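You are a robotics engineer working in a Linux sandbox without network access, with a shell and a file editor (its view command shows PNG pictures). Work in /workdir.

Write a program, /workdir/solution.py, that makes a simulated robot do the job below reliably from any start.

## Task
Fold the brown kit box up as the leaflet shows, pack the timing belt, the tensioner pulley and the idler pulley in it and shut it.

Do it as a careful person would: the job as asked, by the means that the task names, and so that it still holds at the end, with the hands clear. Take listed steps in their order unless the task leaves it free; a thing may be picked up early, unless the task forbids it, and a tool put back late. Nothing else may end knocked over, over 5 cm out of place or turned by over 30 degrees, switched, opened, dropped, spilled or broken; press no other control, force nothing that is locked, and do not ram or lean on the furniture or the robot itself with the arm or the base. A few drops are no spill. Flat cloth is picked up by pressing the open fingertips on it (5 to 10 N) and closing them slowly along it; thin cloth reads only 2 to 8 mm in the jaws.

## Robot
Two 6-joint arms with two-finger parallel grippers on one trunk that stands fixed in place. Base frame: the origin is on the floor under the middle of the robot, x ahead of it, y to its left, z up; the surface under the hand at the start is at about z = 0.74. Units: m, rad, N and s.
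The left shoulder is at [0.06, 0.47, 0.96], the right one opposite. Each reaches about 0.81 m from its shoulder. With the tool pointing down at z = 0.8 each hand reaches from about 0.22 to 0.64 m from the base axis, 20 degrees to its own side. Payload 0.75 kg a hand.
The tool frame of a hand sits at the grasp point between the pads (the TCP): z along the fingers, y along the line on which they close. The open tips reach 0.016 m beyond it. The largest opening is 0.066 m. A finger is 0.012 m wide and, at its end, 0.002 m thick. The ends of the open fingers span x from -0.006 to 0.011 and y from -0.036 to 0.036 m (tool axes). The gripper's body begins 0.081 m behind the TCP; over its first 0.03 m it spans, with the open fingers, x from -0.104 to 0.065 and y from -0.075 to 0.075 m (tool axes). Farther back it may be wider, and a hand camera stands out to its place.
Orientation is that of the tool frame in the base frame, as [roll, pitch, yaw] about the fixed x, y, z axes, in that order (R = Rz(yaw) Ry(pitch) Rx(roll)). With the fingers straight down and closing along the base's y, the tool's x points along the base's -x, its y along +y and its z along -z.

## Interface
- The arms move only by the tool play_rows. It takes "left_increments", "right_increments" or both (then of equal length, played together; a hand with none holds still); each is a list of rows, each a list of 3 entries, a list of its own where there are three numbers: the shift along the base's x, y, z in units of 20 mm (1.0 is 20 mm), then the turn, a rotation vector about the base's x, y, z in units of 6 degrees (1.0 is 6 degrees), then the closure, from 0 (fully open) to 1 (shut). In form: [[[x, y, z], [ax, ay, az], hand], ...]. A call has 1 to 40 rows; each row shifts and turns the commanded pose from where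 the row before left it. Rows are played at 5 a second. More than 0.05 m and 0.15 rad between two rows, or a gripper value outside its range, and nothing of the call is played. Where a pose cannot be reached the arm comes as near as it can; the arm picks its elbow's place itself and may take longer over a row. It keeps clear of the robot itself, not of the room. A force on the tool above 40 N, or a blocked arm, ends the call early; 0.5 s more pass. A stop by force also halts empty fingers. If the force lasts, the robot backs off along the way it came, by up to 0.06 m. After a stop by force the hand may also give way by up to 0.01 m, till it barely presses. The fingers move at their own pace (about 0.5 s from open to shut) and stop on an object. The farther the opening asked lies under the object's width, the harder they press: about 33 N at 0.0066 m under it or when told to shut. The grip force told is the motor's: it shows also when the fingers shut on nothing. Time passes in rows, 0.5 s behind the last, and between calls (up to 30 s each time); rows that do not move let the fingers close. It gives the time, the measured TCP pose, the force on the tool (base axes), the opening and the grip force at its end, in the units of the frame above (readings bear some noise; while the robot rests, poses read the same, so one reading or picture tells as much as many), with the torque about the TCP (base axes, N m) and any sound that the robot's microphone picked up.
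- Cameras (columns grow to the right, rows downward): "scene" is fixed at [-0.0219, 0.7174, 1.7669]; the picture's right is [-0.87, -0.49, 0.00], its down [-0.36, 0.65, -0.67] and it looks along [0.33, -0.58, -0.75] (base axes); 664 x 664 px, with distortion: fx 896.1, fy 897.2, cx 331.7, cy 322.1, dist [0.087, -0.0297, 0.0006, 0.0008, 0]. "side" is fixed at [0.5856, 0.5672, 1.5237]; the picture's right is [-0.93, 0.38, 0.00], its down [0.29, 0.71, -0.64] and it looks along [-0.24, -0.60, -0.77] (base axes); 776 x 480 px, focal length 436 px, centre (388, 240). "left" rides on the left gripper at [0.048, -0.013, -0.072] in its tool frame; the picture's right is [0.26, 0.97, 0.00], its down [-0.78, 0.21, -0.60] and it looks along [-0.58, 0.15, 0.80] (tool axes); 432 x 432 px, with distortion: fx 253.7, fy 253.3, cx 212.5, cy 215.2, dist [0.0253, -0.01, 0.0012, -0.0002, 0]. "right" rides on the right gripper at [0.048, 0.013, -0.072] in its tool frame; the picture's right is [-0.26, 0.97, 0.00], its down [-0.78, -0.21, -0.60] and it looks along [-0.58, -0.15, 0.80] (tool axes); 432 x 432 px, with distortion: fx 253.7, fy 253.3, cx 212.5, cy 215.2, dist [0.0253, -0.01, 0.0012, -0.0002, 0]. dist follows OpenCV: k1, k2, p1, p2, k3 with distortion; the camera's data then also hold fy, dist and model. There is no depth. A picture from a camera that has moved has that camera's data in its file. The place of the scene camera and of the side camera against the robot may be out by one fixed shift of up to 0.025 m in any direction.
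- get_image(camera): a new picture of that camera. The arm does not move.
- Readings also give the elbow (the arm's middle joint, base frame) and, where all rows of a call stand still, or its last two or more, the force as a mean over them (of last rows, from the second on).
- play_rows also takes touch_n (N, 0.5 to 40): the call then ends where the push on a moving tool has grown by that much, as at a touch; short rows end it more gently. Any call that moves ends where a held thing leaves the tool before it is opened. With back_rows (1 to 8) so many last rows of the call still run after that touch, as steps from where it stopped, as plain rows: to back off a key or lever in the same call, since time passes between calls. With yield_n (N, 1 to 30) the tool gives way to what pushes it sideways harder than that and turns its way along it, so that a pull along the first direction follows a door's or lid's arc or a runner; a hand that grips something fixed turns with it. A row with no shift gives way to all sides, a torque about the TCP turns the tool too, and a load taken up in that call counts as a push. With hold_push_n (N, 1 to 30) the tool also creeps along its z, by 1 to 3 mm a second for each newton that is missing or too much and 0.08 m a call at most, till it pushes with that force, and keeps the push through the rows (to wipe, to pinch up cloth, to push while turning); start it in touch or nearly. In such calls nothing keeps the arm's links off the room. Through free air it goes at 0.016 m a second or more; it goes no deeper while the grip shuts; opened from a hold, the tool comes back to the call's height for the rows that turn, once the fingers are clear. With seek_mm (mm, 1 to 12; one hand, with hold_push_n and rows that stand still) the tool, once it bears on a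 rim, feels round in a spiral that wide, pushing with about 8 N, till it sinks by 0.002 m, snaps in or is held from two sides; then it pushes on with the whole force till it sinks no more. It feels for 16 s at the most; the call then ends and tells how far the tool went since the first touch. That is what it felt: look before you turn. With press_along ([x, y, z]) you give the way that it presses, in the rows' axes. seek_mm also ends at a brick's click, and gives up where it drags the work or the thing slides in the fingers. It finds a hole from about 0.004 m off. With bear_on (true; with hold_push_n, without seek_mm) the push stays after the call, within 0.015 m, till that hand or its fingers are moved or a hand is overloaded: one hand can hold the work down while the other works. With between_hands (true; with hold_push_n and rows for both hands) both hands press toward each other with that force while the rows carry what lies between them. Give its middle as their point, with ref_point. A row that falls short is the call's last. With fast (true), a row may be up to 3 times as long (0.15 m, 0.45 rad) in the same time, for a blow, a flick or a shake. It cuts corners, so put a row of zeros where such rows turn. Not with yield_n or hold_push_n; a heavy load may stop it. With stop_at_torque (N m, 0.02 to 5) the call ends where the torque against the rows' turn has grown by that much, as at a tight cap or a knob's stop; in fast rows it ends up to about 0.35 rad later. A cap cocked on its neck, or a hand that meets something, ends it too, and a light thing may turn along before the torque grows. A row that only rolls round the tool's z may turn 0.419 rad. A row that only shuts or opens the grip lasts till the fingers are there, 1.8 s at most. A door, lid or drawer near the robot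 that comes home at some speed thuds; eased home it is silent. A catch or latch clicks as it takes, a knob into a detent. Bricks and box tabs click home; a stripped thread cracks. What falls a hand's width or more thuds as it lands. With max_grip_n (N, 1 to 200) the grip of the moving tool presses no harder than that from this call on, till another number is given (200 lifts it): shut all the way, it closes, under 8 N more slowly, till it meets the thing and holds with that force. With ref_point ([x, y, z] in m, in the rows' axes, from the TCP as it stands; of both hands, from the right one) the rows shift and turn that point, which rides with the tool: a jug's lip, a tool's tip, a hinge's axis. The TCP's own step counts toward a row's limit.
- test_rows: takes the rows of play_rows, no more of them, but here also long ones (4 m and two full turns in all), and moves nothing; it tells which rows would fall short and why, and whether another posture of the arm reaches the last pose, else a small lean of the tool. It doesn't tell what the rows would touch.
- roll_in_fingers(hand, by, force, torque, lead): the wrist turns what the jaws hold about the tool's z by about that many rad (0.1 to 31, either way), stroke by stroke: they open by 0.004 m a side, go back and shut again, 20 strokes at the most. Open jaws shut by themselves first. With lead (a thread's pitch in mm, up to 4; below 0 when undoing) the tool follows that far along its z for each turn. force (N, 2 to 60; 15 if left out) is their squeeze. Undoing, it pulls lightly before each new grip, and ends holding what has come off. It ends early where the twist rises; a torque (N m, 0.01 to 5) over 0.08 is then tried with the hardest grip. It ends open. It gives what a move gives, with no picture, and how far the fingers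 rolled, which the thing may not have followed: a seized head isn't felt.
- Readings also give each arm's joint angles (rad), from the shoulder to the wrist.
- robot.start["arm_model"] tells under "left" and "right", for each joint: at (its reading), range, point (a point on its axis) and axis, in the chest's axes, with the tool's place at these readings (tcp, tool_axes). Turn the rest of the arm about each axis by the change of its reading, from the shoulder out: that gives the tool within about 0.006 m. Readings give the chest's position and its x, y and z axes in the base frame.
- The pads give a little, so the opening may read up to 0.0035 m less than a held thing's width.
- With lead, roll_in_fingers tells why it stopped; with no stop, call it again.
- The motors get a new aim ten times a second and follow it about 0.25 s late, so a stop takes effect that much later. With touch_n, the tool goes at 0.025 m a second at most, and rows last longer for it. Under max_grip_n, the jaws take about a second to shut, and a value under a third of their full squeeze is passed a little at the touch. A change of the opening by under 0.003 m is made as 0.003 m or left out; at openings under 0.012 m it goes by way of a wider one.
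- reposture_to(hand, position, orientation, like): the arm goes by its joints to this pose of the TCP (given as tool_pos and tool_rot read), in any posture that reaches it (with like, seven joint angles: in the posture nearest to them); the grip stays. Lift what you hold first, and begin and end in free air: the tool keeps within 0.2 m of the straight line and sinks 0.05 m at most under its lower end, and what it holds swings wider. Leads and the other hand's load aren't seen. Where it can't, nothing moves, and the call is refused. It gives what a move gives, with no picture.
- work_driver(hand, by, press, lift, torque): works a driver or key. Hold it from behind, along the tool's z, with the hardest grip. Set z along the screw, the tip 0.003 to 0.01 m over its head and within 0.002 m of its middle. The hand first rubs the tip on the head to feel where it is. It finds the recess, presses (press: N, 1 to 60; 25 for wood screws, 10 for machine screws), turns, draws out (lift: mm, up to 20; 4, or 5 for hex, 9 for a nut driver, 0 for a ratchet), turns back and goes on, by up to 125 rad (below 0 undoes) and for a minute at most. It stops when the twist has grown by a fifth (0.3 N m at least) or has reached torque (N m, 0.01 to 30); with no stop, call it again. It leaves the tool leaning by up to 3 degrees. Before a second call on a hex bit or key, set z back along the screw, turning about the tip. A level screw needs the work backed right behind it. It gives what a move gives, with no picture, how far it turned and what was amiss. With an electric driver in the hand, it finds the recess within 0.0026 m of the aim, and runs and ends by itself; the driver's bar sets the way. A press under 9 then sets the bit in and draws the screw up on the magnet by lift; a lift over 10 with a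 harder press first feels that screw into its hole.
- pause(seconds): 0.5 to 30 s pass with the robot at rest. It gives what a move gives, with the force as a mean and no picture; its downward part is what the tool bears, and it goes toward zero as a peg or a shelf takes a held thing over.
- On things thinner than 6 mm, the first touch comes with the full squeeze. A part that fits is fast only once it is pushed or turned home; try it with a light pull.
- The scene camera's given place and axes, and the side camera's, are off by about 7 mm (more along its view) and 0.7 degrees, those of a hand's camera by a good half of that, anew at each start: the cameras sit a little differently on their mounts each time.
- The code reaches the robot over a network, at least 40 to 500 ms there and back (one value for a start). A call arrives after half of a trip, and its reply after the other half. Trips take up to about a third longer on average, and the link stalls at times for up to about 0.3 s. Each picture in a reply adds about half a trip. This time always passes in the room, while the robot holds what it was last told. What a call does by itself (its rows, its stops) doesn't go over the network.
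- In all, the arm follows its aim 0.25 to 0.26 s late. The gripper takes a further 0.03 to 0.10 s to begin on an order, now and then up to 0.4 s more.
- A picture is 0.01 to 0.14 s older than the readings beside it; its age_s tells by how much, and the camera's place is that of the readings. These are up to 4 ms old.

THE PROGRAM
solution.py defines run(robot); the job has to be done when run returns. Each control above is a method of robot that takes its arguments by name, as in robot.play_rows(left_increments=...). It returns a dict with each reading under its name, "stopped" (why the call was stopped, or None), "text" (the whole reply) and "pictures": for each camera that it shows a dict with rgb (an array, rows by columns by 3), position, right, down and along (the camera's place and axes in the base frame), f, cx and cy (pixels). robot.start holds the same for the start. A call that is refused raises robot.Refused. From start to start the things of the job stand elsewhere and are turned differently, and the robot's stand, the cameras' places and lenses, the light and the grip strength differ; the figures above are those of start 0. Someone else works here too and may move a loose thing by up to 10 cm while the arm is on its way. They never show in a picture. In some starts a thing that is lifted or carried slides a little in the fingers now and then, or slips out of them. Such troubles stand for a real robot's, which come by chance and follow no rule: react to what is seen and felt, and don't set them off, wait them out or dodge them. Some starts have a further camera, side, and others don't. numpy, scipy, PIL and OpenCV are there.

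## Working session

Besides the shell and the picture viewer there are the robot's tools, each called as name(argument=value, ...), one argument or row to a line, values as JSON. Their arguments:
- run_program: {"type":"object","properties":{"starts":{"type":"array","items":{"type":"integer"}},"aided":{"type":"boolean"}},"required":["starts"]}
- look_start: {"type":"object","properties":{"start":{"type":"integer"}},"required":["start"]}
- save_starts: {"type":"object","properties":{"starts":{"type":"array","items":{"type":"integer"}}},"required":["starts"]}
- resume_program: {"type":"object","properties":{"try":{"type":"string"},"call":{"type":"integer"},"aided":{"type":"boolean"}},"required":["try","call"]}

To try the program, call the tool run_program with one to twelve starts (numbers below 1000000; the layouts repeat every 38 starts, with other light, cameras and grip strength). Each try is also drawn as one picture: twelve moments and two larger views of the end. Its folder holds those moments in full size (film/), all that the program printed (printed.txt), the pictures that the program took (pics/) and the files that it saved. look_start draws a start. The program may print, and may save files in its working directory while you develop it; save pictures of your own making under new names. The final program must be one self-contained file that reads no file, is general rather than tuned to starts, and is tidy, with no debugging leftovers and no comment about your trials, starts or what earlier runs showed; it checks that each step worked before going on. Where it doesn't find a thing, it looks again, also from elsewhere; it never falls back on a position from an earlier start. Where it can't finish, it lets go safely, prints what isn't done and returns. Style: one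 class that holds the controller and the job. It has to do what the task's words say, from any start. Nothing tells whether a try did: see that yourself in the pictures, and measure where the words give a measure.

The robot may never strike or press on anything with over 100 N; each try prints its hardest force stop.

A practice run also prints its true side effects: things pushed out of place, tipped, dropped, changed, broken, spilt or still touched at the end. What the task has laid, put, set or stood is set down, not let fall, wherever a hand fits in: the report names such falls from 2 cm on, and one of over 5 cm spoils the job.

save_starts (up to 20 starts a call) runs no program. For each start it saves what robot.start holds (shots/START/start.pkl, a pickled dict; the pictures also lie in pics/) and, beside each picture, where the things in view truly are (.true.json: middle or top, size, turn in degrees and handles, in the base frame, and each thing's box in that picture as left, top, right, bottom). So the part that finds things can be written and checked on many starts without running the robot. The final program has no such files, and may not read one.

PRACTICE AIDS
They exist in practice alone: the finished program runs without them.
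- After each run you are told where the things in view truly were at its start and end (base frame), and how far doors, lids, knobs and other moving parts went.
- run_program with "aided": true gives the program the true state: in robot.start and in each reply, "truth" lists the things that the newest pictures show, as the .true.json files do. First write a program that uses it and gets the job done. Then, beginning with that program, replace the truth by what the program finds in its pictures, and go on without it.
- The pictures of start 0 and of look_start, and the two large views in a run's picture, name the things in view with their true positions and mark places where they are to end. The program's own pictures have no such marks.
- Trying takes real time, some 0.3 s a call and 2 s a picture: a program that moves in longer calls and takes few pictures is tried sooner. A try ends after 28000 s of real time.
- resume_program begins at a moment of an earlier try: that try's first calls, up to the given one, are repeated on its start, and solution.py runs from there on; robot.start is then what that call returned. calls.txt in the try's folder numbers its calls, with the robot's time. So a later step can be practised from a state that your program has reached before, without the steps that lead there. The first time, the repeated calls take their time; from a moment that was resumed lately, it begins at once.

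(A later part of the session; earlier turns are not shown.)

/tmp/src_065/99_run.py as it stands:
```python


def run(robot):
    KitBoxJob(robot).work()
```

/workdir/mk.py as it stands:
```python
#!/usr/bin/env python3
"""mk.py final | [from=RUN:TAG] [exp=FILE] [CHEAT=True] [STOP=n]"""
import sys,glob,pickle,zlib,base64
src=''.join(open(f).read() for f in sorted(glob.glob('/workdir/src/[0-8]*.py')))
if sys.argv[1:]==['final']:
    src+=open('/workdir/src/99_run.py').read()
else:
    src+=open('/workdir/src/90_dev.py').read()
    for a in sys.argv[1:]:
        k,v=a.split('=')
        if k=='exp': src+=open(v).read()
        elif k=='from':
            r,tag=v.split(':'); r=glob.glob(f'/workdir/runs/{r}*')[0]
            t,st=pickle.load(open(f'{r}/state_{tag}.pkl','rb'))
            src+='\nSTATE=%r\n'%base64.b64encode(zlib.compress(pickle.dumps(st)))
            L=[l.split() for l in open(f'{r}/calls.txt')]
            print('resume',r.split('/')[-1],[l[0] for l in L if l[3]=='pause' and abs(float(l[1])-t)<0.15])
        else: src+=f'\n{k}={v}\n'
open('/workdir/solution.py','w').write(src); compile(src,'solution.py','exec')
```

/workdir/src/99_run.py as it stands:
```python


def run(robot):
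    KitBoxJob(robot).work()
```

```bash
cd /workdir && sed -n 1,230p src/40_fold.py
```

```text
    # ------------------------------------------------------------ sides and ears

    def bench_pose(self):
        """Where the blank is folded: in front of the robot, its front toward one hand and its lid toward the other."""
        return self.posed(0.422, -0.08, 0)

    def packing_pose(self):
        return self.posed(0.40, 0.01, -2)

    def posed(self, x, y, degrees):
        """A pose of the box, given as for a box whose front is on the robot's right."""
        yaw = np.radians(degrees) if self.sense > 0 else np.pi - np.radians(degrees)
        return np.array([x, self.sense * y, self.box[2] + (yaw - self.box[2] + np.pi) % (2 * np.pi) - np.pi])

    def slide_blank(self):
        """Drags the flat blank to its place with one fingertip of each hand."""
        spots = {self.front: np.array([0, -100, CARD + 1]), self.back: np.array([30, 190, CARD + 1])}
        start, end = self.box, self.bench_pose()

        def pose(hand, up=0, force=0, drag=0):
            place = self.world(spots[hand])
            way = self.world(spots[hand], end) - self.world(spots[hand], start)
            pose = self.at(spots[hand] + up * W, self.reaching(hand, place, 8))
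            return pose._replace(push=drag * way / (np.linalg.norm(way) + 0.005) - force * UP)

        for hand in HANDS:
            self.approach(hand, 0, pose(hand, 70), pose(hand, 12))
        ways = {hand: [pose(hand, 3), pose(hand, 0, 4), pose(hand, 0, 9), pose(hand, 0, 14)] for hand in HANDS}
        for self.box in blend([start, end], 14):
            for hand in HANDS:
                ways[hand].append(pose(hand, 0, 14, 6))
        self.play({hand: way + [pose(hand, 0, 10), pose(hand, 0, 4), pose(hand, 4), pose(hand, 30)] for hand, way in ways.items()})

    def swung(self, panel, angle):
        """The way out along a panel from its crease, and its inner face's normal, at a fold angle."""
        R = self.placements({panel: angle})[panel][0]
        return R @ PANELS[panel][2], R[:, 2]

    def pick_up_ear(self, k):
        """Presses a fingertip against a flat front ear's edge and raises that by friction, on an arc about its crease."""
        hand, R, edge = self.front, self.stance(-U, 6 + 6 * k, 5), np.array([118.0 * k, -148.9, 0])

        def tip():
            u, v, w = self.fingertip(hand, -V)
            return np.array([np.clip(u, edge[0] - 3, edge[0] + 3), v, w])

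        self.pin(self.back, (5, 60), 20, (20, -42))
        self.approach(hand, OPENING, *[self.at(edge - 5 * V + w * W, R, -V) for w in (85, 10)])
        self.move(hand, self.at(edge - 5 * V + 3 * W, R, -V), self.at(edge - 5 * V, R, -V, -4 * W))
        start = tip()
        for ease in np.linspace(0, 1, 6):
            if (tip() - start) @ V < 2:
                self.move(hand, *[self.at(start + 1.5 * ease * (W + V), R, -V, 7 * V - 3 * (1 - ease) * W)] * 2)
        for push in (8, 9, 10):
            self.move(hand, *[self.at(tip(), R, -V, push * V - 3 * W)] * 2)
        crease = tip() + 60.7 * V
        rays = [s * W - c * V for c, s in map(cos_sin, range(0, 61, 5))]
        self.move(hand, *[self.at(crease + 60.7 * ray, R, -V, -9 * ray) for ray in rays],
                  self.at(crease + 60.7 * rays[-1], R, -V, -3 * rays[-1]), self.at(crease + 68.7 * rays[-1], R, -V))
        self.folds["front ear", k] = 27

    def lift_side(self, k):
        """Grips the raised front ear, and with it lifts the side far enough for a finger to get behind that."""
        hand, (ray, normal) = self.front, self.swung(("front ear", k), 50)
        R = self.rotation(normal, -14 if k == NEAR else -6) @ self.stance(-U, 0, 40)
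        spot = np.array([131 * k, -88.2, CARD / 2]) + 16 * ray
        self.pin(self.back, (5, 60), 20, (20, -42))
        self.approach(hand, OPENING, self.at((131 * k, -175, 70), R, -V), self.at((131 * k, -166, 12), R, -V))
        self.move(hand, self.at((131 * k, -156, 6), R, -V), self.at((131 * k, -120, 7), R, -V), self.at(spot - 5 * normal, R, -V),
                  *[self.at(spot - 5 * normal, R, -V, gap=gap) for gap in (0.055, 0.044, 0.033, 0.022, 0.013)],
                  *[self.at(spot, R, gap=0)] * 4)
        if self.opening(hand) < 0.0008:
            raise Trouble("the jaws missed the ear")
        way = [self.at(spot, R).turned(self.rotation(V, -k * a), self.world((96.5 * k, 0, CARD / 2))) for a in range(5, 51, 5)]
        self.move(hand, *way)
        self.wait(4)
        self.move(hand, *way[:3:-1])
        self.release_card(hand, way[4], 0.06)
        self.folds.update({("side", k): 25, ("front ear", k): 27})

    def sweep_way(self, k, R, angles, force):
        """Poses in which the outer fingertip bears on a side near its edge, at these fold angles."""
        side, out = ("side", k), k * U
        down = unit(R[:, 2] @ self.box_axes(self.box[2]) * [1, 0, 1])
        pad = k * np.cross(V, down)
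        way = []
        for angle in angles:
            ray, normal = self.swung(side, angle)
            edge = self.on(side, (144.7 * k, -60, 0), {side: angle})
            if down @ normal < 0:
                way.append(self.at(edge + down * np.clip((3 - edge[2]) / down[2], 0, 12), R, out, force * pad))
            else:
                way.append(self.at(edge - 9 * ray, R, out, force * normal))
        return way

    def sweep_side(self, k):
        """Pushes a lifted side up and far over, so that it springs back to upright.  Half way, the other finger
        twists the front ear outward, which would else prop the side up."""
        hand, side, out = self.front, ("side", k), k * U
        R = self.stance(-V, 15, 3) if k == NEAR else self.stance(V, -8, 25)
        self.pin(self.back, (5, 60), 20, (20, -42))
        self.approach(hand, OPENING, *[self.at((151.7 * k, -60, w), R, out) for w in (85, 5)])
        spot = self.on(side, (135.7 * k, -60, 0), {side: 88})
        twist = [self.at(spot + 6 * cos_sin(a)[1] * out, turn(R[:, 2] * np.radians(-k * self.sense * a)) @ R, out + V, -5 * out)
                 for a in np.linspace(0, 83 - 3 * k, 14)]
        self.move(hand, *self.sweep_way(k, R, (20, 24), 1), *self.sweep_way(k, R, (28, 32, 36), 3),
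                  *self.sweep_way(k, R, range(40, 91, 5), 5))
        self.move(hand, *twist)
        self.move(hand, *twist[::-2], twist[0], *self.sweep_way(k, R, range(95, 121, 5), 5),
                  *self.sweep_way(k, R, range(125, 151, 5), 6), *self.sweep_way(k, R, np.linspace(154, 168, 5), 7))
        self.wait(10)
        self.move(hand, *self.sweep_way(k, R, np.linspace(168, 75, 8), 0))
        self.folds.update({side: 88, ("front ear", k): -20, ("back ear", k): -20})

    def turn_ear(self, k):
        """Grips a front ear from above and turns it in."""
        hand, ear, side = self.front, ("front ear", k), ("side", k)

        def pose(angle, slope=85, up=0):
            folds = {ear: angle, side: slope}
            Q = self.placements(folds)[ear][0]
            return self.at(self.on(ear, ((125 + up) * k, -124.2, CARD / 2), folds), self.axes(-k * Q @ V, -k * Q @ U))

        start, slope = max(self.folds[ear], -20), np.clip(self.folds[side], 82, 92)
        self.pin(self.back, (-10, 62), 12, (12, -40))
        self.approach(hand, OPENING, pose(start, slope, 60), pose(start, slope, 28))
        self.move(hand, pose(start, slope), step=0.012)
        self.grip_card(hand, pose(start, slope))
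        self.move(hand, *map(pose, np.linspace(start, 140, 24)))
        self.wait(6)
        self.move(hand, *map(pose, np.linspace(140, 80, 9)))
        self.release_card(hand, pose(80), 0.05)
        self.folds.update({ear: 82, side: 85})

    def sweep_ear(self, k):
        """Pushes a back ear in with the shut fingers."""
        hand, ear = self.back, ("back ear", k)
        R = self.reaching(hand, self.world((110 * k, 85, 0)), 15)

        def pose(angle):
            return self.at(self.on(ear, (142 * k, 130.2, -10), {ear: angle}), R).drawn_back(-0.018)

        start = self.folds[ear] - 30
        self.rise(hand, 95)
        self.pin(self.front, (-10, -62), 12, (5, 35))
        self.approach(hand, 0, pose(start).shifted(0.055 * UP), pose(start))
        self.move(hand, *map(pose, np.linspace(start, 148, 21)))
        self.wait(6)
        self.move(hand, *map(pose, np.linspace(148, 65, 7)))
        self.folds[ear] = 84

    # ----------------------------------------------------------------- front wall

    def roll_pose(self, wall, over, u=0):
        """The inner finger behind the inner wall's edge, with the front wall at an angle and the rest rolled so far over."""
        top = np.interp(over, (0, 25, 110), (0, 13, 96))
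        folds, total = {"front wall": wall, "wall top": top, "inner wall": over - top}, wall + over
        spot = self.on("inner wall", (u, np.interp(total, (40, 80, 188, 228), (-182, -178, -180, -190)), 0), folds)
        spot[1] -= np.interp(over, (60, 120), (2, 0))
        lean = np.interp(total, (90, 180, 215, 240), (40, 35, 18, 2))
        gap = np.clip((spot[1] + 93.1 + np.interp(over, (0, 30, 90, 115), (0, 7, 6, 0))) * MM / cos_sin(lean)[0], 0, OPENING)
        push = self.placements(folds)["inner wall"][0][:, 2] * np.interp(total, (30, 90, 120), (1, 2.5, 5))
        if over < 90:
            gap = max(gap, np.interp(wall, (42, 88), (0, 0.05)))
        return self.at(spot, self.stance(-U, 0, lean), V, push * W if over > 90 else push, gap)

    def lift_front(self):
        """One hand tips the box by its near side, the other slips under the front wall and starts its crease."""
        front, back, u = self.front, self.back, -78
        R, hold = self.stance(-U, 0, 40), self.at((-96.5, 10, 26), self.stance(V, 0, -25))
        self.approach(front, 0, self.at((u, -215, 85), R), self.at((u, -215, 9), R))
        self.approach(back, 0.04, hold.shifted(0.07 * UP), hold.shifted(0.03 * UP))
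        self.move(back, hold)
        self.set_grip(back, 0)
        if self.opening(back) < 0.0008:
            raise Trouble("the jaws missed the side")
        self.move(back, hold.shifted(0.028 * UP), step=0.008)
        self.move(front, self.at((u, -178, 6), R), step=0.012)
        self.move(back, hold, hold._replace(push=-12 * UP), step=0.008)
        self.move(front, *[self.roll_pose(a, 0, u) for a in range(15, 56, 5)])
        self.wait(2)
        self.move(front, *[self.roll_pose(a, 0, u) for a in range(45, 10, -8)], self.at((u, -215, 20), R))
        self.move(back, hold, hold._replace(gap=0.01), hold._replace(gap=0.03))
        self.folds["front wall"] = 16

    def roll_front(self):
        """Raises the front wall, rolls the inner wall over the ears, and presses its tabs into their slots."""
        hand, R = self.front, self.stance(-U, 0, 0)
        self.pin(self.back, (15, 55), 20, (12, -30))
        self.approach(hand, 0, *[self.at((0, -210, w), self.stance(-U, 0, 40)) for w in (85, 13)])
        self.move(hand, *[self.roll_pose(wall, 0) for wall in range(15, 86, 5)])
        self.move(hand, *[self.roll_pose(88, over) for over in range(0, 127, 9)])
        self.move(hand, *[self.roll_pose(88, over) for over in (134, 143, 152)])
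        self.move(hand, self.at((0, -93.1, 8), R, -V, gap=0.03), self.at((0, -93.1, 7), R, -V, -2 * W, 0.03))
        self.seat_tabs()

    def seat_tabs(self):
        """Pinches the rolled wall low down, which brings its tabs over their slots, and pushes harder and harder
        till both have clicked in."""
        hand, R = self.front, self.stance(-U)
        self.move(hand, *[self.at((0, -93.1 + max(gap * 500, 4.8), 7), R, gap=gap)
                          for gap in (0.024, 0.018, 0.012, 0, 0) for _ in range(3)])
        force = 4
        for _ in range(14):
            if self.clicks < 2:
                force = min(force + np.clip((35 - np.linalg.norm(self.reading[hand + "_contact_force"])) / 1.8, 0, 4), 38)
                self.move(hand, *[self.at((0, -88.3, 7.5 - force / 8), R, push=-force * W)] * 3)
        self.move(hand, *[self.at((0, -88.3, self.fingertip(hand)[2]), R, gap=gap) for gap in (0, 0, 0.024, 0.024)])
        self.folds.update(ROLLED)

    def lock_front(self):
        """Rolls the front wall, or takes it anew if it stands rolled but its tabs aren't home."""
        if not self.is_rolled():
            return self.roll_front()
        self.approach(self.front, 0.03, self.rim_pose(up=75), self.rim_pose(up=40))
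        self.move(self.front, self.rim_pose(up=-13), step=0.012)
        self.seat_tabs()

    def rim_pose(self, tilt=0.0, push=0.0, up=0.0):
        """The grip from above on the rolled front wall, with the box tipped forward by so many degrees."""
        pose = self.at((0, -88.3, 20 + up), self.stance(-U), push=-push * W)
        return pose.turned(self.rotation(U, tilt), self.world((0, -93.1, 0)))

    def take_rim(self):
        hand = self.front
        self.approach(hand, 0.04, self.rim_pose(up=75), self.rim_pose(up=40))
        self.move(hand, self.rim_pose(), step=0.015)
        self.set_grip(hand, 0)
        if self.opening(hand) < 0.005:
```

```bash
cd /workdir && sed -n 231,442p src/40_fold.py; cat src/90_dev.py; cat tools/odd.sh tools/st.sh
```

```text
            raise Trouble("the jaws missed the front wall")

    def leave_rim(self):
        self.move(self.front, *[self.rim_pose()._replace(gap=gap) for gap in (0, 0, 0.024, 0.024)])

    def carry_box(self, to, push):
        """Takes the box by its front wall to a pose, and holds it down there."""
        self.take_rim()
        way = [self.rim_pose(2, up=3)]
        for self.box in blend([self.box, to], 10):
            way.append(self.rim_pose(2, up=3))
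        self.move(self.front, *way, self.rim_pose(), self.rim_pose(0, push / 2), self.rim_pose(0, push))

    def shift_box(self, to):
        self.carry_box(to, 0)
        self.leave_rim()

    # ------------------------------------------------------- back wall, wings and flap

    def wing_pose(self, k, angle, folds=None, slant=30, radius=29):
        """The jaws on a wing at an angle, so far from its crease; they come from the lid's end and slant inward."""
        wing, (c, s) = ("wing", k), cos_sin(slant)
        folds = {**(folds or {}), wing: angle}
        Q = self.placements(folds)[wing][0]
        return self.at(self.on(wing, ((92 + radius) * k, 276, CARD / 2), folds),
                       self.axes(Q @ (s * V - k * c * U), Q @ (-c * V - k * s * U)))

    def raise_back(self):
        """Tips the box forward so that the lid is in the air, grips that by a wing and raises the back wall with it."""
        front, back, tilt = self.front, self.back, 35
        start, end = self.box, self.posed(0.41, 0.0, 16)

        def pose(wall, lid, tilt=0):
            return self.wing_pose(NEAR, 0, {"base": tilt, "back wall": wall, "lid": lid})

        self.box = end
        grip = pose(self.folds["back wall"] - 1, self.folds["lid"] - 1, tilt)
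        self.box = start
        self.approach(back, OPENING, grip.drawn_back(0.11))
        self.take_rim()
        way = [self.rim_pose(t, up=t / 3) for t in (4, 8, 12)]
        for self.box, t in zip(blend([start, end], 10), blend([12, tilt], 10)):
            way.append(self.rim_pose(t, up=4))
        self.move(front, *way, self.rim_pose(tilt))
        try:
            self.move(back, grip.drawn_back(0.035))
            self.learn(back)
            self.move(back, grip, step=0.015)
            self.grip_card(back, grip)
        except Trouble:
            self.move(back, grip._replace(gap=OPENING), grip.drawn_back(0.11))
            self.move(front, *[self.rim_pose(t) for t in blend([tilt, 0], 10)])
            raise
        shares = np.linspace(0, 1, 12)
        self.play({front: [self.rim_pose(tilt * (1 - t), 8 * t * t) for t in shares],
                   back: [pose(40 * t, 18 * t, tilt * (1 - t)) for t in shares]})
        self.move(back, *[pose(wall, 18) for wall in np.linspace(44, 93, 13)])
        self.wait(6)
        self.move(back, *[pose(*angles) for angles in blend([(93, 18), (44, 6)], 10)])
        self.release_card(back, pose(44, 6), 0.07)
        self.leave_rim()
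        self.folds.update({"back wall": 41, "lid": 6})

    def turn_wing(self, k):
        """Grips a wing and turns it in as far as the finger between it and the lid allows."""
        hand, start = self.back, self.folds["wing", k]
        self.carry_box(self.posed(0.41, 0.0, 16), 8)
        grip = self.wing_pose(k, start)
        self.approach(hand, OPENING, grip.drawn_back(0.075).shifted(0.05 * UP), grip.drawn_back(0.075), grip.drawn_back(0.035))
        self.move(hand, grip, step=0.015)
        self.grip_card(hand, grip)
        self.move(hand, *[self.wing_pose(k, angle) for angle in np.linspace(start, 138, 22)])
        self.wait(6)
        self.move(hand, *[self.wing_pose(k, angle) for angle in np.linspace(138, 83, 9)])
        self.release_card(hand, self.wing_pose(k, 83), 0.07)
        self.leave_rim()
        self.folds["wing", k] = 80

    def pinch_wing(self, k):
        """Squeezes a wing and the lid together like pliers, so that the wing springs back to square."""
        hand = self.back

        def pose(angle):
            half = (180 - angle) / 2
            (c, s), depth = cos_sin(half), np.interp(angle, (95, 120, 145, 160), (34, 39, 52, 56))
            pose = self.wing_pose(k, -half, slant=35, radius=4.3 - depth * c)
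            return pose._replace(gap=((depth + min(depth, 40)) * s + CARD * c) * MM)

        self.carry_box(self.posed(0.41, 0.0, 16) if k == FAR else self.posed(0.42, 0.0, -8), 24)
        wide = pose(95)._replace(gap=OPENING)
        outside = [wide.drawn_back(0.07).shifted(0.05 * UP), wide.drawn_back(0.07)]
        self.approach(hand, OPENING, *outside, wide.drawn_back(0.045))
        self.move(hand, wide, step=0.012)
        self.move(hand, *[pose(a) for a in (90, 100, 110, 120, 128, 136, 144, 150, 156, 162, 162) for _ in range(2)])
        self.wait(5)
        self.move(hand, *map(pose, (150, 135, 120, 108, 95)), wide, *outside[::-1])
        self.leave_rim()
        self.folds["wing", k] = 92

    def bend_flap(self):
        """Grips the flap and bends it in; its spring is what holds the lid shut later."""
        hand, start = self.back, [self.folds[name] for name in ("back wall", "lid", "flap")]

        def pose(wall, lid, flap):
            folds = {"back wall": wall, "lid": lid, "flap": flap}
            return self.at(self.on("flap", (0, 330, CARD / 2), folds), self.axes(-U, -self.placements(folds)["flap"][0] @ V))

        self.carry_box(self.packing_pose(), 8)
        grip = pose(*start)
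        self.approach(hand, OPENING, grip.drawn_back(0.06), grip.drawn_back(0.04))
        self.move(hand, grip, step=0.015)
        self.grip_card(hand, grip)
        self.move(hand, *[pose(*angles) for angles in blend([start, (38, 0, 115)], 24)])
        self.wait(4)
        self.move(hand, *[pose(*angles) for angles in blend([(38, 0, 115), (44, 0, 68)], 8)])
        self.release_card(hand, pose(44, 0, 68), 0.05)
        self.leave_rim()
        self.folds.update({"back wall": 38, "lid": 7, "flap": 64})

    # ------------------------------------------------------------------- shutting

    def hinge_pose(self, wall, lid, distance, push=0):
        """The upper finger on the lid, so far from its crease; when near that, the lower one is on the back wall."""
        lean = np.interp(lid, (0, 50, 70, 90), (-54, -49.5, -32, -14))
        spot = self.on("lid", (0, 139.6 + distance, 0), {"back wall": wall, "lid": lid})
        return self.at(spot, self.stance(-U, 0, lean), -V, -push * V, OPENING)

    def lid_pose(self, lid, push=3):
        """The fingers across the hinge: they hold the back wall upright and the lid at an angle."""
        return self.hinge_pose(90, lid, np.interp(lid, (50, 70, 90), (55.3, 58.5, 62.6)), push)

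    def felt_lid(self):
        """The lid's angle, as the finger on it tells."""
        _, v, w = self.fingertip(self.back, -V)
        return np.degrees(np.arctan2(91.6 - v, w - 49.5))

    def bring_lid_over(self):
        """Pushes the back wall upright before the lid comes down, lest the wings land on the back ears.  A lid that
        is still stiff serves as the lever; once it is creased, the push has to go on the wall itself."""
        front, back, R, along = self.front, self.back, self.stance(-U, 0, 50), self.heading(V)
        if self.folds["lid"] < 25:
            keys = ((22, 0, 160, 0), (40, 5, 155, 0), (55, 15, 140, 0), (68, 22, 110, 0), (78, 30, 70, 3), (88, 45, 55, 3),
                    (90, 52, 55.5, 3))
            way = [self.hinge_pose(*key) for key in (keys[0], *blend(keys, 5))]
        else:
            keys = ((self.folds["back wall"] - 15, 0, 0), (70, 3, 0), (90, 4, 0), (90, 2, 0.03), (90, 3, OPENING))
            way = [self.at(self.on("back wall", (0, 134, 0), {"back wall": wall}), self.stance(-U, 0, -54), V, -push * V, gap)
                   for wall, push, gap in (keys[0], *blend(keys, 6))]
        self.approach(front, 0, self.at((0, -120, 100), R), self.at((0, -105, 32), R))
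        self.move(front, self.at((0, -95, 32), R))
        self.approach(back, way[0].gap, way[0].shifted(0.09 * along + 0.13 * UP), way[0].shifted(0.09 * along), way[0])
        self.move(back, *way, *map(self.lid_pose, (54, 56, 58, 60)))
        self.move(front, self.at((0, -140, 32), R))

    def tuck_flap(self):
        """Holds the flap in with one finger while the other hand lowers the lid, till the flap is behind the wall."""
        front, back, along = self.front, self.back, self.heading(V)

        def pose(lid, flap, push):
            spot = self.on("flap", (0, 337.6, -1), {"back wall": 90, "lid": lid, "flap": flap})
            return self.at(spot, self.stance(-U, 0, 50), push=push * V)

        self.move(back, *map(self.lid_pose, (63, 66, 69, 72, 74)))
        lid = min(self.felt_lid() + 1, 80)
        if lid < 63:
            raise Trouble("the wings don't go in")
        self.move(front, *[pose(lid, 60, 0).shifted(-d * along) for d in (0.04, 0.015)])
        self.learn(front)
        keys = blend(((55, 0), (80, 2), (95, 4), (106, 5)), 4)
        self.move_both(**{front: [pose(lid, *key) for key in keys], back: [self.lid_pose(74, 3 + push) for _, push in keys]})
        for aim in range(76, 97, 2):
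            if self.felt_lid() < 80:
                lid = min(self.felt_lid() + 3, 80)
                self.move_both(**{front: [pose(lid, min(142 - lid / 2, 106), 5)], back: [self.lid_pose(aim, 7)]})
        self.move(front, pose(lid, 102, 0).shifted(0.002 * UP - 0.015 * along))

    def press_lid(self):
        """Presses the lid down level; tells whether it went, or the flap stands on the front wall."""
        hand, along = self.front, self.heading(V)

        def pose(lid, up=0, push=0):
            spot = self.on("lid", (0, 292.6, -up), {"back wall": 90, "lid": lid})
            return self.at(spot, self.stance(-U, 0, 25), push=-push * W)

        aside = pose(80, 15).shifted(-0.05 * along)
        self.move(hand, aside, pose(80, 12), *[pose(lid, 0, 3) for lid in (81, 83, 85)])
        if self.fingertip(hand)[2] > 72:
            self.move(hand, pose(80, 15), aside.shifted(-0.03 * along))
            return False
        self.move(hand, pose(87, 0, 4), pose(89, 0, 4))
        for push in (4, 6, 9, 13):
            self.move(hand, pose(90, 0, push), pose(90, 0, push))
            if self.fingertip(hand)[2] < 51.5:
                break
        self.wait(15)
        self.move(self.back, self.lid_pose(82, 0).shifted(0.03 * (along + UP)))
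        self.move(hand, pose(90, 20), step=0.005)
        self.wait(10)
        return True

    def shut_lid(self):
        if not self.is_at(self.packing_pose(), 3) and self.folds["back wall"] + self.folds["lid"] < 105:
            self.shift_box(self.packing_pose())
            self.rise(self.front)
        self.bring_lid_over()
        self.folds.update({"back wall": 48, "lid": 47})
        for _ in range(3):
            self.tuck_flap()
            if self.press_lid():
                self.folds.update({"back wall": 88, "lid": 92, "flap": 87})
                return
        raise Trouble("the flap doesn't go in")


import pickle, base64, zlib, copy, sys, traceback
np.set_printoptions(precision=1, suppress=True, linewidth=200)
SHORT = {'front wall':'fw','wall top':'wt','inner wall':'iw','back wall':'bw','lid':'lid','flap':'flap','side':'s','front ear':'fe','back ear':'be','wing':'w'}
def short(n): return SHORT[n] if isinstance(n, str) else SHORT[n[0]] + 'NF'[n[1] > 0]
STATE = None; CHEAT = False; STOP = None; PROBE = ()
class Stop(Exception): pass
class Dev(KitBoxJob):
    def __init__(s, robot):
        s.truth = {}; s.piclog = []; s.count = 0; s.skip = 0; s.depth = 0; s.logf = open('log.txt', 'w'); s.stepname = ''
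        super().__init__(robot if 'scene' in robot.start.get('pictures', {}) else type('R', (), {'start': dict(robot.start, pictures={'scene': 0}), 'Refused': robot.Refused}))
        s.robot = robot; s.reading = dict(robot.start); s.note(robot.start)
    def log(s, *a): print(*a, file=s.logf, flush=True)
    def note(s, r):
        if r.get('truth'):
            for t in s.truth.values(): t['stale'] = t.get('stale', 0) + 1
        for t in r.get('truth') or []: s.truth[t['name'].replace('brown kit box ', '')] = dict(t)
        w, l, b = (s.truth.get(n) for n in ('back wall', 'lid', 'brown kit box'))
        if l and b and not l.get('stale') and (not w or w.get('stale')):
            yaw = np.radians(b['yaw']); d = (np.array(l['centre']) - b['centre']) * 1e3; a = np.radians(l['now'])
            s.truth['back wall'] = dict(now=np.degrees(np.arctan2(d[2], d[:2] @ [-np.sin(yaw), np.cos(yaw)] - 91.6) - np.arctan2(86.5 * np.sin(a), 48 + 86.5 * np.cos(a))), centre=[0, 0, 0], derived=True)
        ex = [l for l in (r.get('text') or '').split('\n') if l and not l.startswith(('t:', 'left_', 'right_', 'chest ', 'left joints allow', 'right joints allow', 'truth', 'stops so far'))]
        if ex: s.log('   >>', ' | '.join(ex)[:120])
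        return super().note(r)
    def look(s, name):
        g = s.robot.get_image
        class Rb:
            def get_image(_, camera):
                r = g(camera=camera); s.note({'truth': r.get('truth')}); return r
        rb = s.robot; s.robot = Rb()
        try: return super().look(name)
        finally: s.robot = rb
    def state(s):
        return copy.deepcopy({k: {h: tuple(g) for h, g in v.items()} if k == 'goal' else v for k, v in s.__dict__.items() if k not in ('robot', 'sightings', 'piclog', 'reading', 'truth', 'logf', 'skip', 'depth', 'mishaps')})
    def mark(s, tag):
        s.note(s.robot.pause(seconds=0.5))
        pickle.dump((s.reading['t'], s.state()), open(f'state_{tag}.pkl', 'wb'))
    def restore(s):
        s.__dict__.update(pickle.loads(zlib.decompress(base64.b64decode(STATE)))); s.sightings = []
        s.goal = {h: Pose(*g) for h, g in s.goal.items()}; s.skip, s.count = s.count, 0
    def tname(s, n):
        if isinstance(n, str): return {'flap': 'lid flap'}.get(n, n)
        return ('left ' if n[1] * s.sense < 0 else 'right ') + {'wing': 'lid wing'}.get(n[0], n[0])
    def true(s, n, age=3):
        t = s.truth.get(s.tname(n), {}); return t.get('now', np.nan) if t.get('stale', 0) <= age else np.nan
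    def true_box(s):
        b = s.truth.get('brown kit box')
        if not b or s.box is None: return None
        t = np.array([*b['centre'][:2], np.radians(b['yaw'])]); t[2] = s.box[2] + (t[2] - s.box[2] + np.pi) % (2 * np.pi) - np.pi
        if not hasattr(s, 'off'): s.off = (s.box - t) * [1, 1, 0]
        return t + s.off
    def reset(s, hand):
        if s.count >= s.skip: super().reset(hand)
    def survey(s, h):
        super().survey(h); s.__dict__.pop('off', None); s.true_box(); s.log('survey', s.box * [1e3, 1e3, 57.3], getattr(s, 'off', np.zeros(3)) * 1e3)
        for n in HANDS: s.log('  ', n, s.errors[n] * 1e3)
        pickle.dump([(b, [{k: v for k, v in p.items() if k != 'colours'} for p in P]) for b, P in s.sightings], open('survey.pkl', 'wb'))
    def achieve(s, aim, done, step, *args, **k):
        if s.depth: return super().achieve(aim, done, step, *args, **k)
        s.count += 1
        if s.count <= s.skip: return
        if STOP and s.count > STOP: raise Stop()
        s.count -= 1; s.mark(s.count + 1); s.count += 1; s.stepname = step.__name__
        if s.stepname == 'attempt': c = dict(zip(step.__code__.co_freevars, (x.cell_contents for x in step.__closure__))); s.stepname = c['step'].__name__ + str(list(c['args']))
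        s.log(f"{s.count} {s.stepname} {' '.join(map(str, args))} t={s.reading['t']:.0f}")
        s.depth += 1
        try: super().achieve(aim, done, step, *args, **k)
        finally: s.depth -= 1
    def let_go(s):
        s.log('   TROUBLE', sys.exc_info()[1], [f.name + ':' + str(f.lineno) for f in traceback.extract_tb(sys.exc_info()[2])][1:4]); super().let_go()
    def play(s, ways, retries=3, **o):
        try: super().play(ways, retries, **o)
        finally:
            f = sys._getframe(1)
            while f.f_code.co_name in ('move', 'go', 'move_both', 'set_grip', 'approach', 'grip_card', 'release_card'): f = f.f_back
            if s.box is not None and f.f_code.co_name not in ('survey', 'overlook', 'rise', 'find_part', 'play', 'park'):
                o = f'      .{f.f_code.co_name}:{f.f_lineno}'
                for h in ways: o += f" {'FB'[h == s.back]}{s.fingertip(h)} e{s.local(s.pose(h)[0]) - s.local(s.goal[h][0])} F{np.round(np.array(s.reading[h + '_contact_force']) @ s.box_axes(s.box[2])).astype(int)} g{s.opening(h) * 1e3:.1f}"
                s.log(o, s.truthline(0))
    def truthline(s, age=3):
        t = s.true_box()
        if t is None: return ''
        return f"| box {np.round(s.local([*t[:2], BENCH])[:2]).astype(int)} {np.degrees(t[2] - s.box[2]) * s.sense:.0f} " + ' '.join(f'{short(n)}{s.true(n, age):.0f}' for n in list(PANELS)[1:] if abs(s.true(n, age)) > 1.5)
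    def fit_box(s, pictures, former, watch, touched):
        before = s.state(); t = s.true_box()
        s.piclog.append(dict(pictures=[{k: v for k, v in p.items() if k != 'colours'} for p in pictures], watch=watch, touched=touched, former=former, state=before, box=t, folds={n: s.true(n) for n in list(PANELS)[1:]}, step=f'{s.count} {s.stepname}'))
        if CHEAT:
            s.log('   true', s.truthline()); s.box = t
            s.folds.update({n: s.true(n) for n in list(PANELS)[1:] if np.isfinite(s.true(n))})
        else:
            was = s.box; super().fit_box(pictures, former, watch, touched); watch = watch + touched; now, s.box = s.box, was; d = np.r_[s.local([*now[:2], BENCH])[:2], np.degrees(now[2] - was[2]) * s.sense]; s.box = now
            s.log('   seen', d.round().astype(int), ' '.join(f'{short(n)}{a:.0f}' + (f'({s.true(n):.0f})' if abs(s.true(n) - a) > 3 else '') for n, a in s.folds.items() if n in watch or abs(a - former[n]) > 3 or abs(s.true(n) - a) > 5), s.truthline().split(']')[0][6:])
    def match_part(s, name, picture, centre, span):
        score, place = super().match_part(name, picture, centre, span); t = s.truth.get(name)
        s.log(f"      match {name} {picture['name']} {score:.2f}", np.array(place) * [1e3, 1e3, 57.3], (np.array(place[:2]) - t['centre'][:2] - s.off[:2]) * 1e3 if t else '')
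        return score, place
def run(robot):
    s = Dev(robot)
    if STATE: s.restore()
    try: experiment(s) if 'experiment' in globals() else s.work()
    except Stop: s.look('scene'); s.count -= 1; s.mark('stop')
    finally: pickle.dump(s.piclog, open('pics.pkl', 'wb'))
    print('steps', s.count)
#!/bin/bash
# only the steps that needed more than one look, had trouble, or were misread much
/workdir/tools/lg.sh "$@" | grep -v '^$' | python3 -c "
import sys,re
for l in sys.stdin:
    bad=[m for m in re.finditer(r'([a-zA-Z]+)(-?\d+)\((-?\d+)\)',l) if abs(int(m[2])-int(m[3]))>12 and m[1] not in ('wt','iw','flap')]
    far=[m for m in re.finditer(r'\[ *(-?\d+) +(-?\d+)(?= \||\$)',l.strip()) if max(abs(int(m[1])),abs(int(m[2])))>3]
    if l.startswith('==') or l.count('seen')>1 or 'TROUBLE' in l or 'stopped' in l or bad or far: print(re.sub(r' +',' ',l.rstrip()).replace('/workdir/runs/','')[:420])
"
#!/bin/bash
# st.sh RUN FROM TO: detailed log of steps
sed -n "/^$2 /,/^$3 /p" /workdir/runs/$1/log.txt | sed -E 's/ (sN|sF|fw|wt|iw|feN|feF)(8[0-9]|9[0-9])\b//g' | tr -s ' ' | cut -c1-${4:-150}
```

```bash
cd /workdir && ./mk.py
```

```text
(no output)
```

run_program(
  starts=[295,533,535,539,540,547,549,551,552,553,555,556],
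  aided=true,
)

```text
start 295: the program ran to its end; ended at 1156 s after 531 calls; force stops 0; side effects: none; picture: runs/068_start295/film.png
truly, at the start (base frame, m): brown kit box middle [0.407, 0.063, 0.741], turned -168.0 degrees; timing belt middle [0.453, 0.44, 0.751], turned -13.0 degrees; brown kit box inside top [0.407, 0.061, 0.743], turned -168.0 degrees; tensioner pulley middle [0.506, -0.424, 0.751], turned -118.0 degrees; idler pulley middle [0.373, -0.327, 0.751], turned -103.0 degrees; brown kit box right lid wing middle [0.346, -0.185, 0.741], turned to 0.0 degrees (shut 90.0, open 0.0); brown kit box lid middle [0.454, -0.158, 0.741], turned to 0.0 degrees (shut 90.0, open 0.0); brown kit box front wall middle [0.382, 0.176, 0.741], turned to -0.0 degrees (shut 90.0, open 0.0); brown kit box right front ear middle [0.264, 0.152, 0.741], turned to -0.0 degrees (shut 90.0, open 0.0); brown kit box lid flap middle [0.476, -0.262, 0.741], turned to 0.0 degrees (shut 90.0, open 0.0); brown kit box wall top middle [0.376, 0.203, 0.741], turned to -0.0 degrees (shut 90.0, open 0.0); brown kit box right side middle [0.289, 0.038, 0.741], turned to 0.0 degrees (shut 90.0, open 0.0); brown kit box inner wall middle [0.371, 0.229, 0.741], turned to 0.0 degrees (shut 90.0, open 0.0); brown kit box right back ear middle [0.313, -0.075, 0.741], turned to 0.0 degrees (shut 90.0, open 0.0); brown kit box back wall middle [0.431, -0.05, 0.741], turned to -0.0 degrees (shut 90.0, open 0.0); brown kit box left front ear middle [0.5, 0.203, 0.741], turned to -0.0 degrees (shut 90.0, open 0.0)
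truly, at the end (base frame, m): brown kit box wall top middle [0.398, 0.084, 0.79], turned to 82.1 degrees (shut 90.0, open 0.0); brown kit box front wall middle [0.398, 0.087, 0.766], turned to 89.5 degrees (shut 90.0, open 0.0); brown kit box inner wall middle [0.398, 0.08, 0.767], turned to 97.0 degrees (shut 90.0, open 0.0); brown kit box lid middle [0.403, -0.009, 0.787], turned to 91.7 degrees (shut 90.0, open 0.0); brown kit box right lid wing middle [0.312, -0.011, 0.768], turned to 93.3 degrees (shut 90.0, open 0.0); brown kit box right side middle [0.306, -0.009, 0.766], turned to 89.3 degrees (shut 90.0, open 0.0); brown kit box left lid wing middle [0.494, -0.002, 0.768], turned to 92.2 degrees (shut 90.0, open 0.0); brown kit box left side middle [0.499, 0.001, 0.766], turned to 89.3 degrees (shut 90.0, open 0.0); brown kit box back wall middle [0.407, -0.096, 0.766], turned to 90.0 degrees (shut 90.0, open 0.0); box leaflet middle [0.773, -0.02, 0.873], turned -88.0 degrees
truly, parts that move: brown kit box right lid wing turns from 90 (shut) to 0 (open) degrees: 0 at the start, -0.1 to 160.3 on the way, 93.3 at the end; brown kit box lid turns from 90 (shut) to 0 (open) degrees: 0 at the start, -1.1 to 91.7 on the way, 91.7 at the end; brown kit box front wall turns from 90 (shut) to 0 (open) degrees: -0 at the start, -0 to 90.6 on the way, 89.5 at the end; brown kit box right front ear turns from 90 (shut) to 0 (open) degrees: -0 at the start, -76.8 to 139.9 on the way, 89.6 at the end; brown kit box lid flap turns from 90 (shut) to 0 (open) degrees: 0 at the start, -3.5 to 113.3 on the way, 88.6 at the end; brown kit box wall top turns from 90 (shut) to 0 (open) degrees: -0 at the start, -0 to 98.4 on the way, 82.1 at the end; brown kit box right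 side turns from 90 (shut) to 0 (open) degrees: 0 at the start, 0 to 160.3 on the way, 89.3 at the end; brown kit box inner wall turns from 90 (shut) to 0 (open) degrees: 0 at the start, 0 to 110.1 on the way, 97 at the end
The box is folded, packed and shut.
steps 26

start 533: the program ran to its end; ended at 1294 s after 567 calls; force stops 0; side effects: none; picture: runs/068_start533/film.png
truly, at the start (base frame, m): brown kit box middle [0.435, -0.091, 0.741], turned -3.0 degrees; timing belt middle [0.381, 0.353, 0.751], turned -1.0 degrees; brown kit box inside top [0.435, -0.089, 0.743], turned -3.0 degrees; tensioner pulley middle [0.606, -0.284, 0.751], turned -124.0 degrees; idler pulley middle [0.423, -0.333, 0.751], turned -152.0 degrees; brown kit box left back ear middle [0.322, 0.031, 0.741], turned to 0.0 degrees (shut 90.0, open 0.0); brown kit box left lid wing middle [0.339, 0.145, 0.741], turned to 0.0 degrees (shut 90.0, open 0.0); brown kit box left front ear middle [0.308, -0.201, 0.741], turned to -0.0 degrees (shut 90.0, open 0.0); brown kit box inner wall middle [0.425, -0.261, 0.741], turned to 0.0 degrees (shut 90.0, open 0.0); brown kit box wall top middle [0.427, -0.234, 0.741], turned to -0.0 degrees (shut 90.0, open 0.0); brown kit box front wall middle [0.428, -0.207, 0.741], turned to -0.0 degrees (shut 90.0, open 0.0); brown kit box back wall middle [0.442, 0.024, 0.741], turned to -0.0 degrees (shut 90.0, open 0.0); brown kit box lid middle [0.449, 0.135, 0.741], turned to 0.0 degrees (shut 90.0, open 0.0); brown kit box left side middle [0.315, -0.084, 0.741], turned to 0.0 degrees (shut 90.0, open 0.0); brown kit box lid flap middle [0.456, 0.241, 0.741], turned to 0.0 degrees (shut 90.0, open 0.0); brown kit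 box right front ear middle [0.549, -0.216, 0.741], turned to -0.0 degrees (shut 90.0, open 0.0)
truly, at the end (base frame, m): brown kit box wall top middle [0.399, -0.084, 0.79], turned to 81.5 degrees (shut 90.0, open 0.0); brown kit box front wall middle [0.398, -0.087, 0.766], turned to 89.5 degrees (shut 90.0, open 0.0); brown kit box inner wall middle [0.399, -0.08, 0.767], turned to 97.6 degrees (shut 90.0, open 0.0); brown kit box lid flap middle [0.399, -0.076, 0.766], turned to 88.7 degrees (shut 90.0, open 0.0); brown kit box lid middle [0.403, 0.01, 0.787], turned to 91.5 degrees (shut 90.0, open 0.0); brown kit box left lid wing middle [0.312, 0.011, 0.769], turned to 93.6 degrees (shut 90.0, open 0.0); brown kit box left side middle [0.306, 0.009, 0.766], turned to 90.3 degrees (shut 90.0, open 0.0); brown kit box right lid wing middle [0.495, 0.003, 0.769], turned to 89.7 degrees (shut 90.0, open 0.0); brown kit box right side middle [0.499, 0.0, 0.766], turned to 89.3 degrees (shut 90.0, open 0.0); brown kit box back wall middle [0.407, 0.096, 0.766], turned to 89.8 degrees (shut 90.0, open 0.0)
truly, parts that move: brown kit box left back ear turns from 90 (shut) to 0 (open) degrees: 0 at the start, -75.5 to 148.3 on the way, 89.6 at the end; brown kit box left lid wing turns from 90 (shut) to 0 (open) degrees: 0 at the start, 0 to 159.6 on the way, 93.6 at the end; brown kit box left front ear turns from 90 (shut) to 0 (open) degrees: -0 at the start, -75.6 to 140.2 on the way, 89.6 at the end; brown kit box inner wall turns from 90 (shut) to 0 (open) degrees: 0 at the start, 0 to 109.2 on the way, 97.6 at the end; brown kit box wall top turns from 90 (shut) to 0 (open) degrees: -0 at the start, -0 to 98.3 on the way, 81.5 at the end; brown kit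 box front wall turns from 90 (shut) to 0 (open) degrees: -0 at the start, -0 to 90.6 on the way, 89.5 at the end; brown kit box back wall turns from 90 (shut) to 0 (open) degrees: -0 at the start, -0.6 to 90.6 on the way, 89.8 at the end; brown kit box lid turns from 90 (shut) to 0 (open) degrees: 0 at the start, -1.1 to 91.5 on the way, 91.5 at the end
Trouble on the way to clear the bench: the timing belt is no longer where it was.
The box is folded, packed and shut.
steps 26

start 535: the program ran to its end; ended at 1126 s after 523 calls; force stops 0; side effects: none; picture: runs/068_start535/film.png
truly, at the start (base frame, m): brown kit box middle [0.371, -0.074, 0.741], turned -6.0 degrees; timing belt middle [0.531, 0.393, 0.751], turned -143.0 degrees; brown kit box inside top [0.371, -0.072, 0.743], turned -6.0 degrees; tensioner pulley middle [0.572, -0.406, 0.751], turned -153.0 degrees; idler pulley middle [0.273, -0.353, 0.751], turned 99.0 degrees; brown kit box back wall middle [0.383, 0.041, 0.741], turned to -0.0 degrees (shut 90.0, open 0.0); brown kit box left back ear middle [0.263, 0.053, 0.741], turned to 0.0 degrees (shut 90.0, open 0.0); brown kit box lid middle [0.393, 0.151, 0.741], turned to 0.0 degrees (shut 90.0, open 0.0); brown kit box left lid wing middle [0.284, 0.165, 0.741], turned to 0.0 degrees (shut 90.0, open 0.0); brown kit box right back ear middle [0.502, 0.029, 0.741], turned to 0.0 degrees (shut 90.0, open 0.0); brown kit box left side middle [0.251, -0.062, 0.741], turned to 0.0 degrees (shut 90.0, open 0.0); brown kit box right lid wing middle [0.504, 0.144, 0.741], turned to 0.0 degrees (shut 90.0, open 0.0); brown kit box inner wall middle [0.355, -0.243, 0.741], turned to 0.0 degrees (shut 90.0, open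 0.0); brown kit box lid flap middle [0.404, 0.257, 0.741], turned to 0.0 degrees (shut 90.0, open 0.0); brown kit box right side middle [0.491, -0.086, 0.741], turned to 0.0 degrees (shut 90.0, open 0.0); brown kit box wall top middle [0.357, -0.216, 0.741], turned to -0.0 degrees (shut 90.0, open 0.0)
truly, at the end (base frame, m): brown kit box wall top middle [0.397, -0.086, 0.79], turned to 82.3 degrees (shut 90.0, open 0.0); brown kit box front wall middle [0.397, -0.089, 0.766], turned to 89.5 degrees (shut 90.0, open 0.0); brown kit box inner wall middle [0.397, -0.082, 0.767], turned to 96.8 degrees (shut 90.0, open 0.0); brown kit box lid middle [0.401, 0.007, 0.786], turned to 92.2 degrees (shut 90.0, open 0.0); brown kit box left lid wing middle [0.31, 0.009, 0.767], turned to 92.7 degrees (shut 90.0, open 0.0); brown kit box left side middle [0.305, 0.007, 0.766], turned to 90.4 degrees (shut 90.0, open 0.0); brown kit box right lid wing middle [0.493, 0.001, 0.767], turned to 89.6 degrees (shut 90.0, open 0.0); brown kit box right side middle [0.498, -0.002, 0.766], turned to 89.4 degrees (shut 90.0, open 0.0); brown kit box back wall middle [0.405, 0.094, 0.766], turned to 90.0 degrees (shut 90.0, open 0.0); box leaflet middle [0.718, -0.045, 0.873], turned -86.0 degrees
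truly, parts that move: brown kit box back wall turns from 90 (shut) to 0 (open) degrees: -0 at the start, -0.4 to 90.5 on the way, 90 at the end; brown kit box left back ear turns from 90 (shut) to 0 (open) degrees: 0 at the start, -50.9 to 149.4 on the way, 89.6 at the end; brown kit box lid turns from 90 (shut) to 0 (open) degrees: 0 at the start, -1.1 to 92.2 on the way, 92.2 at the end; brown kit box left lid wing turns from 90 (shut) to 0 (open) degrees: 0 at the start, 0 to 160.3 on the way, 92.7 at the end; brown kit box right back ear turns from 90 (shut) to 0 (open) degrees: 0 at the start, -15.5 to 153.4 on the way, 89.6 at the end; brown kit box left side turns from 90 (shut) to 0 (open) degrees: 0 at the start, 0 to 154.8 on the way, 90.4 at the end; brown kit box right lid wing turns from 90 (shut) to 0 (open) degrees: 0 at the start, -0.1 to 151.2 on the way, 89.6 at the end; brown kit box inner wall turns from 90 (shut) to 0 (open) degrees: 0 at the start, 0 to 109 on the way, 96.8 at the end
The box is folded, packed and shut.
steps 26

start 539: the program ran to its end; ended at 1227 s after 530 calls; force stops 0; side effects: none; picture: runs/068_start539/film.png
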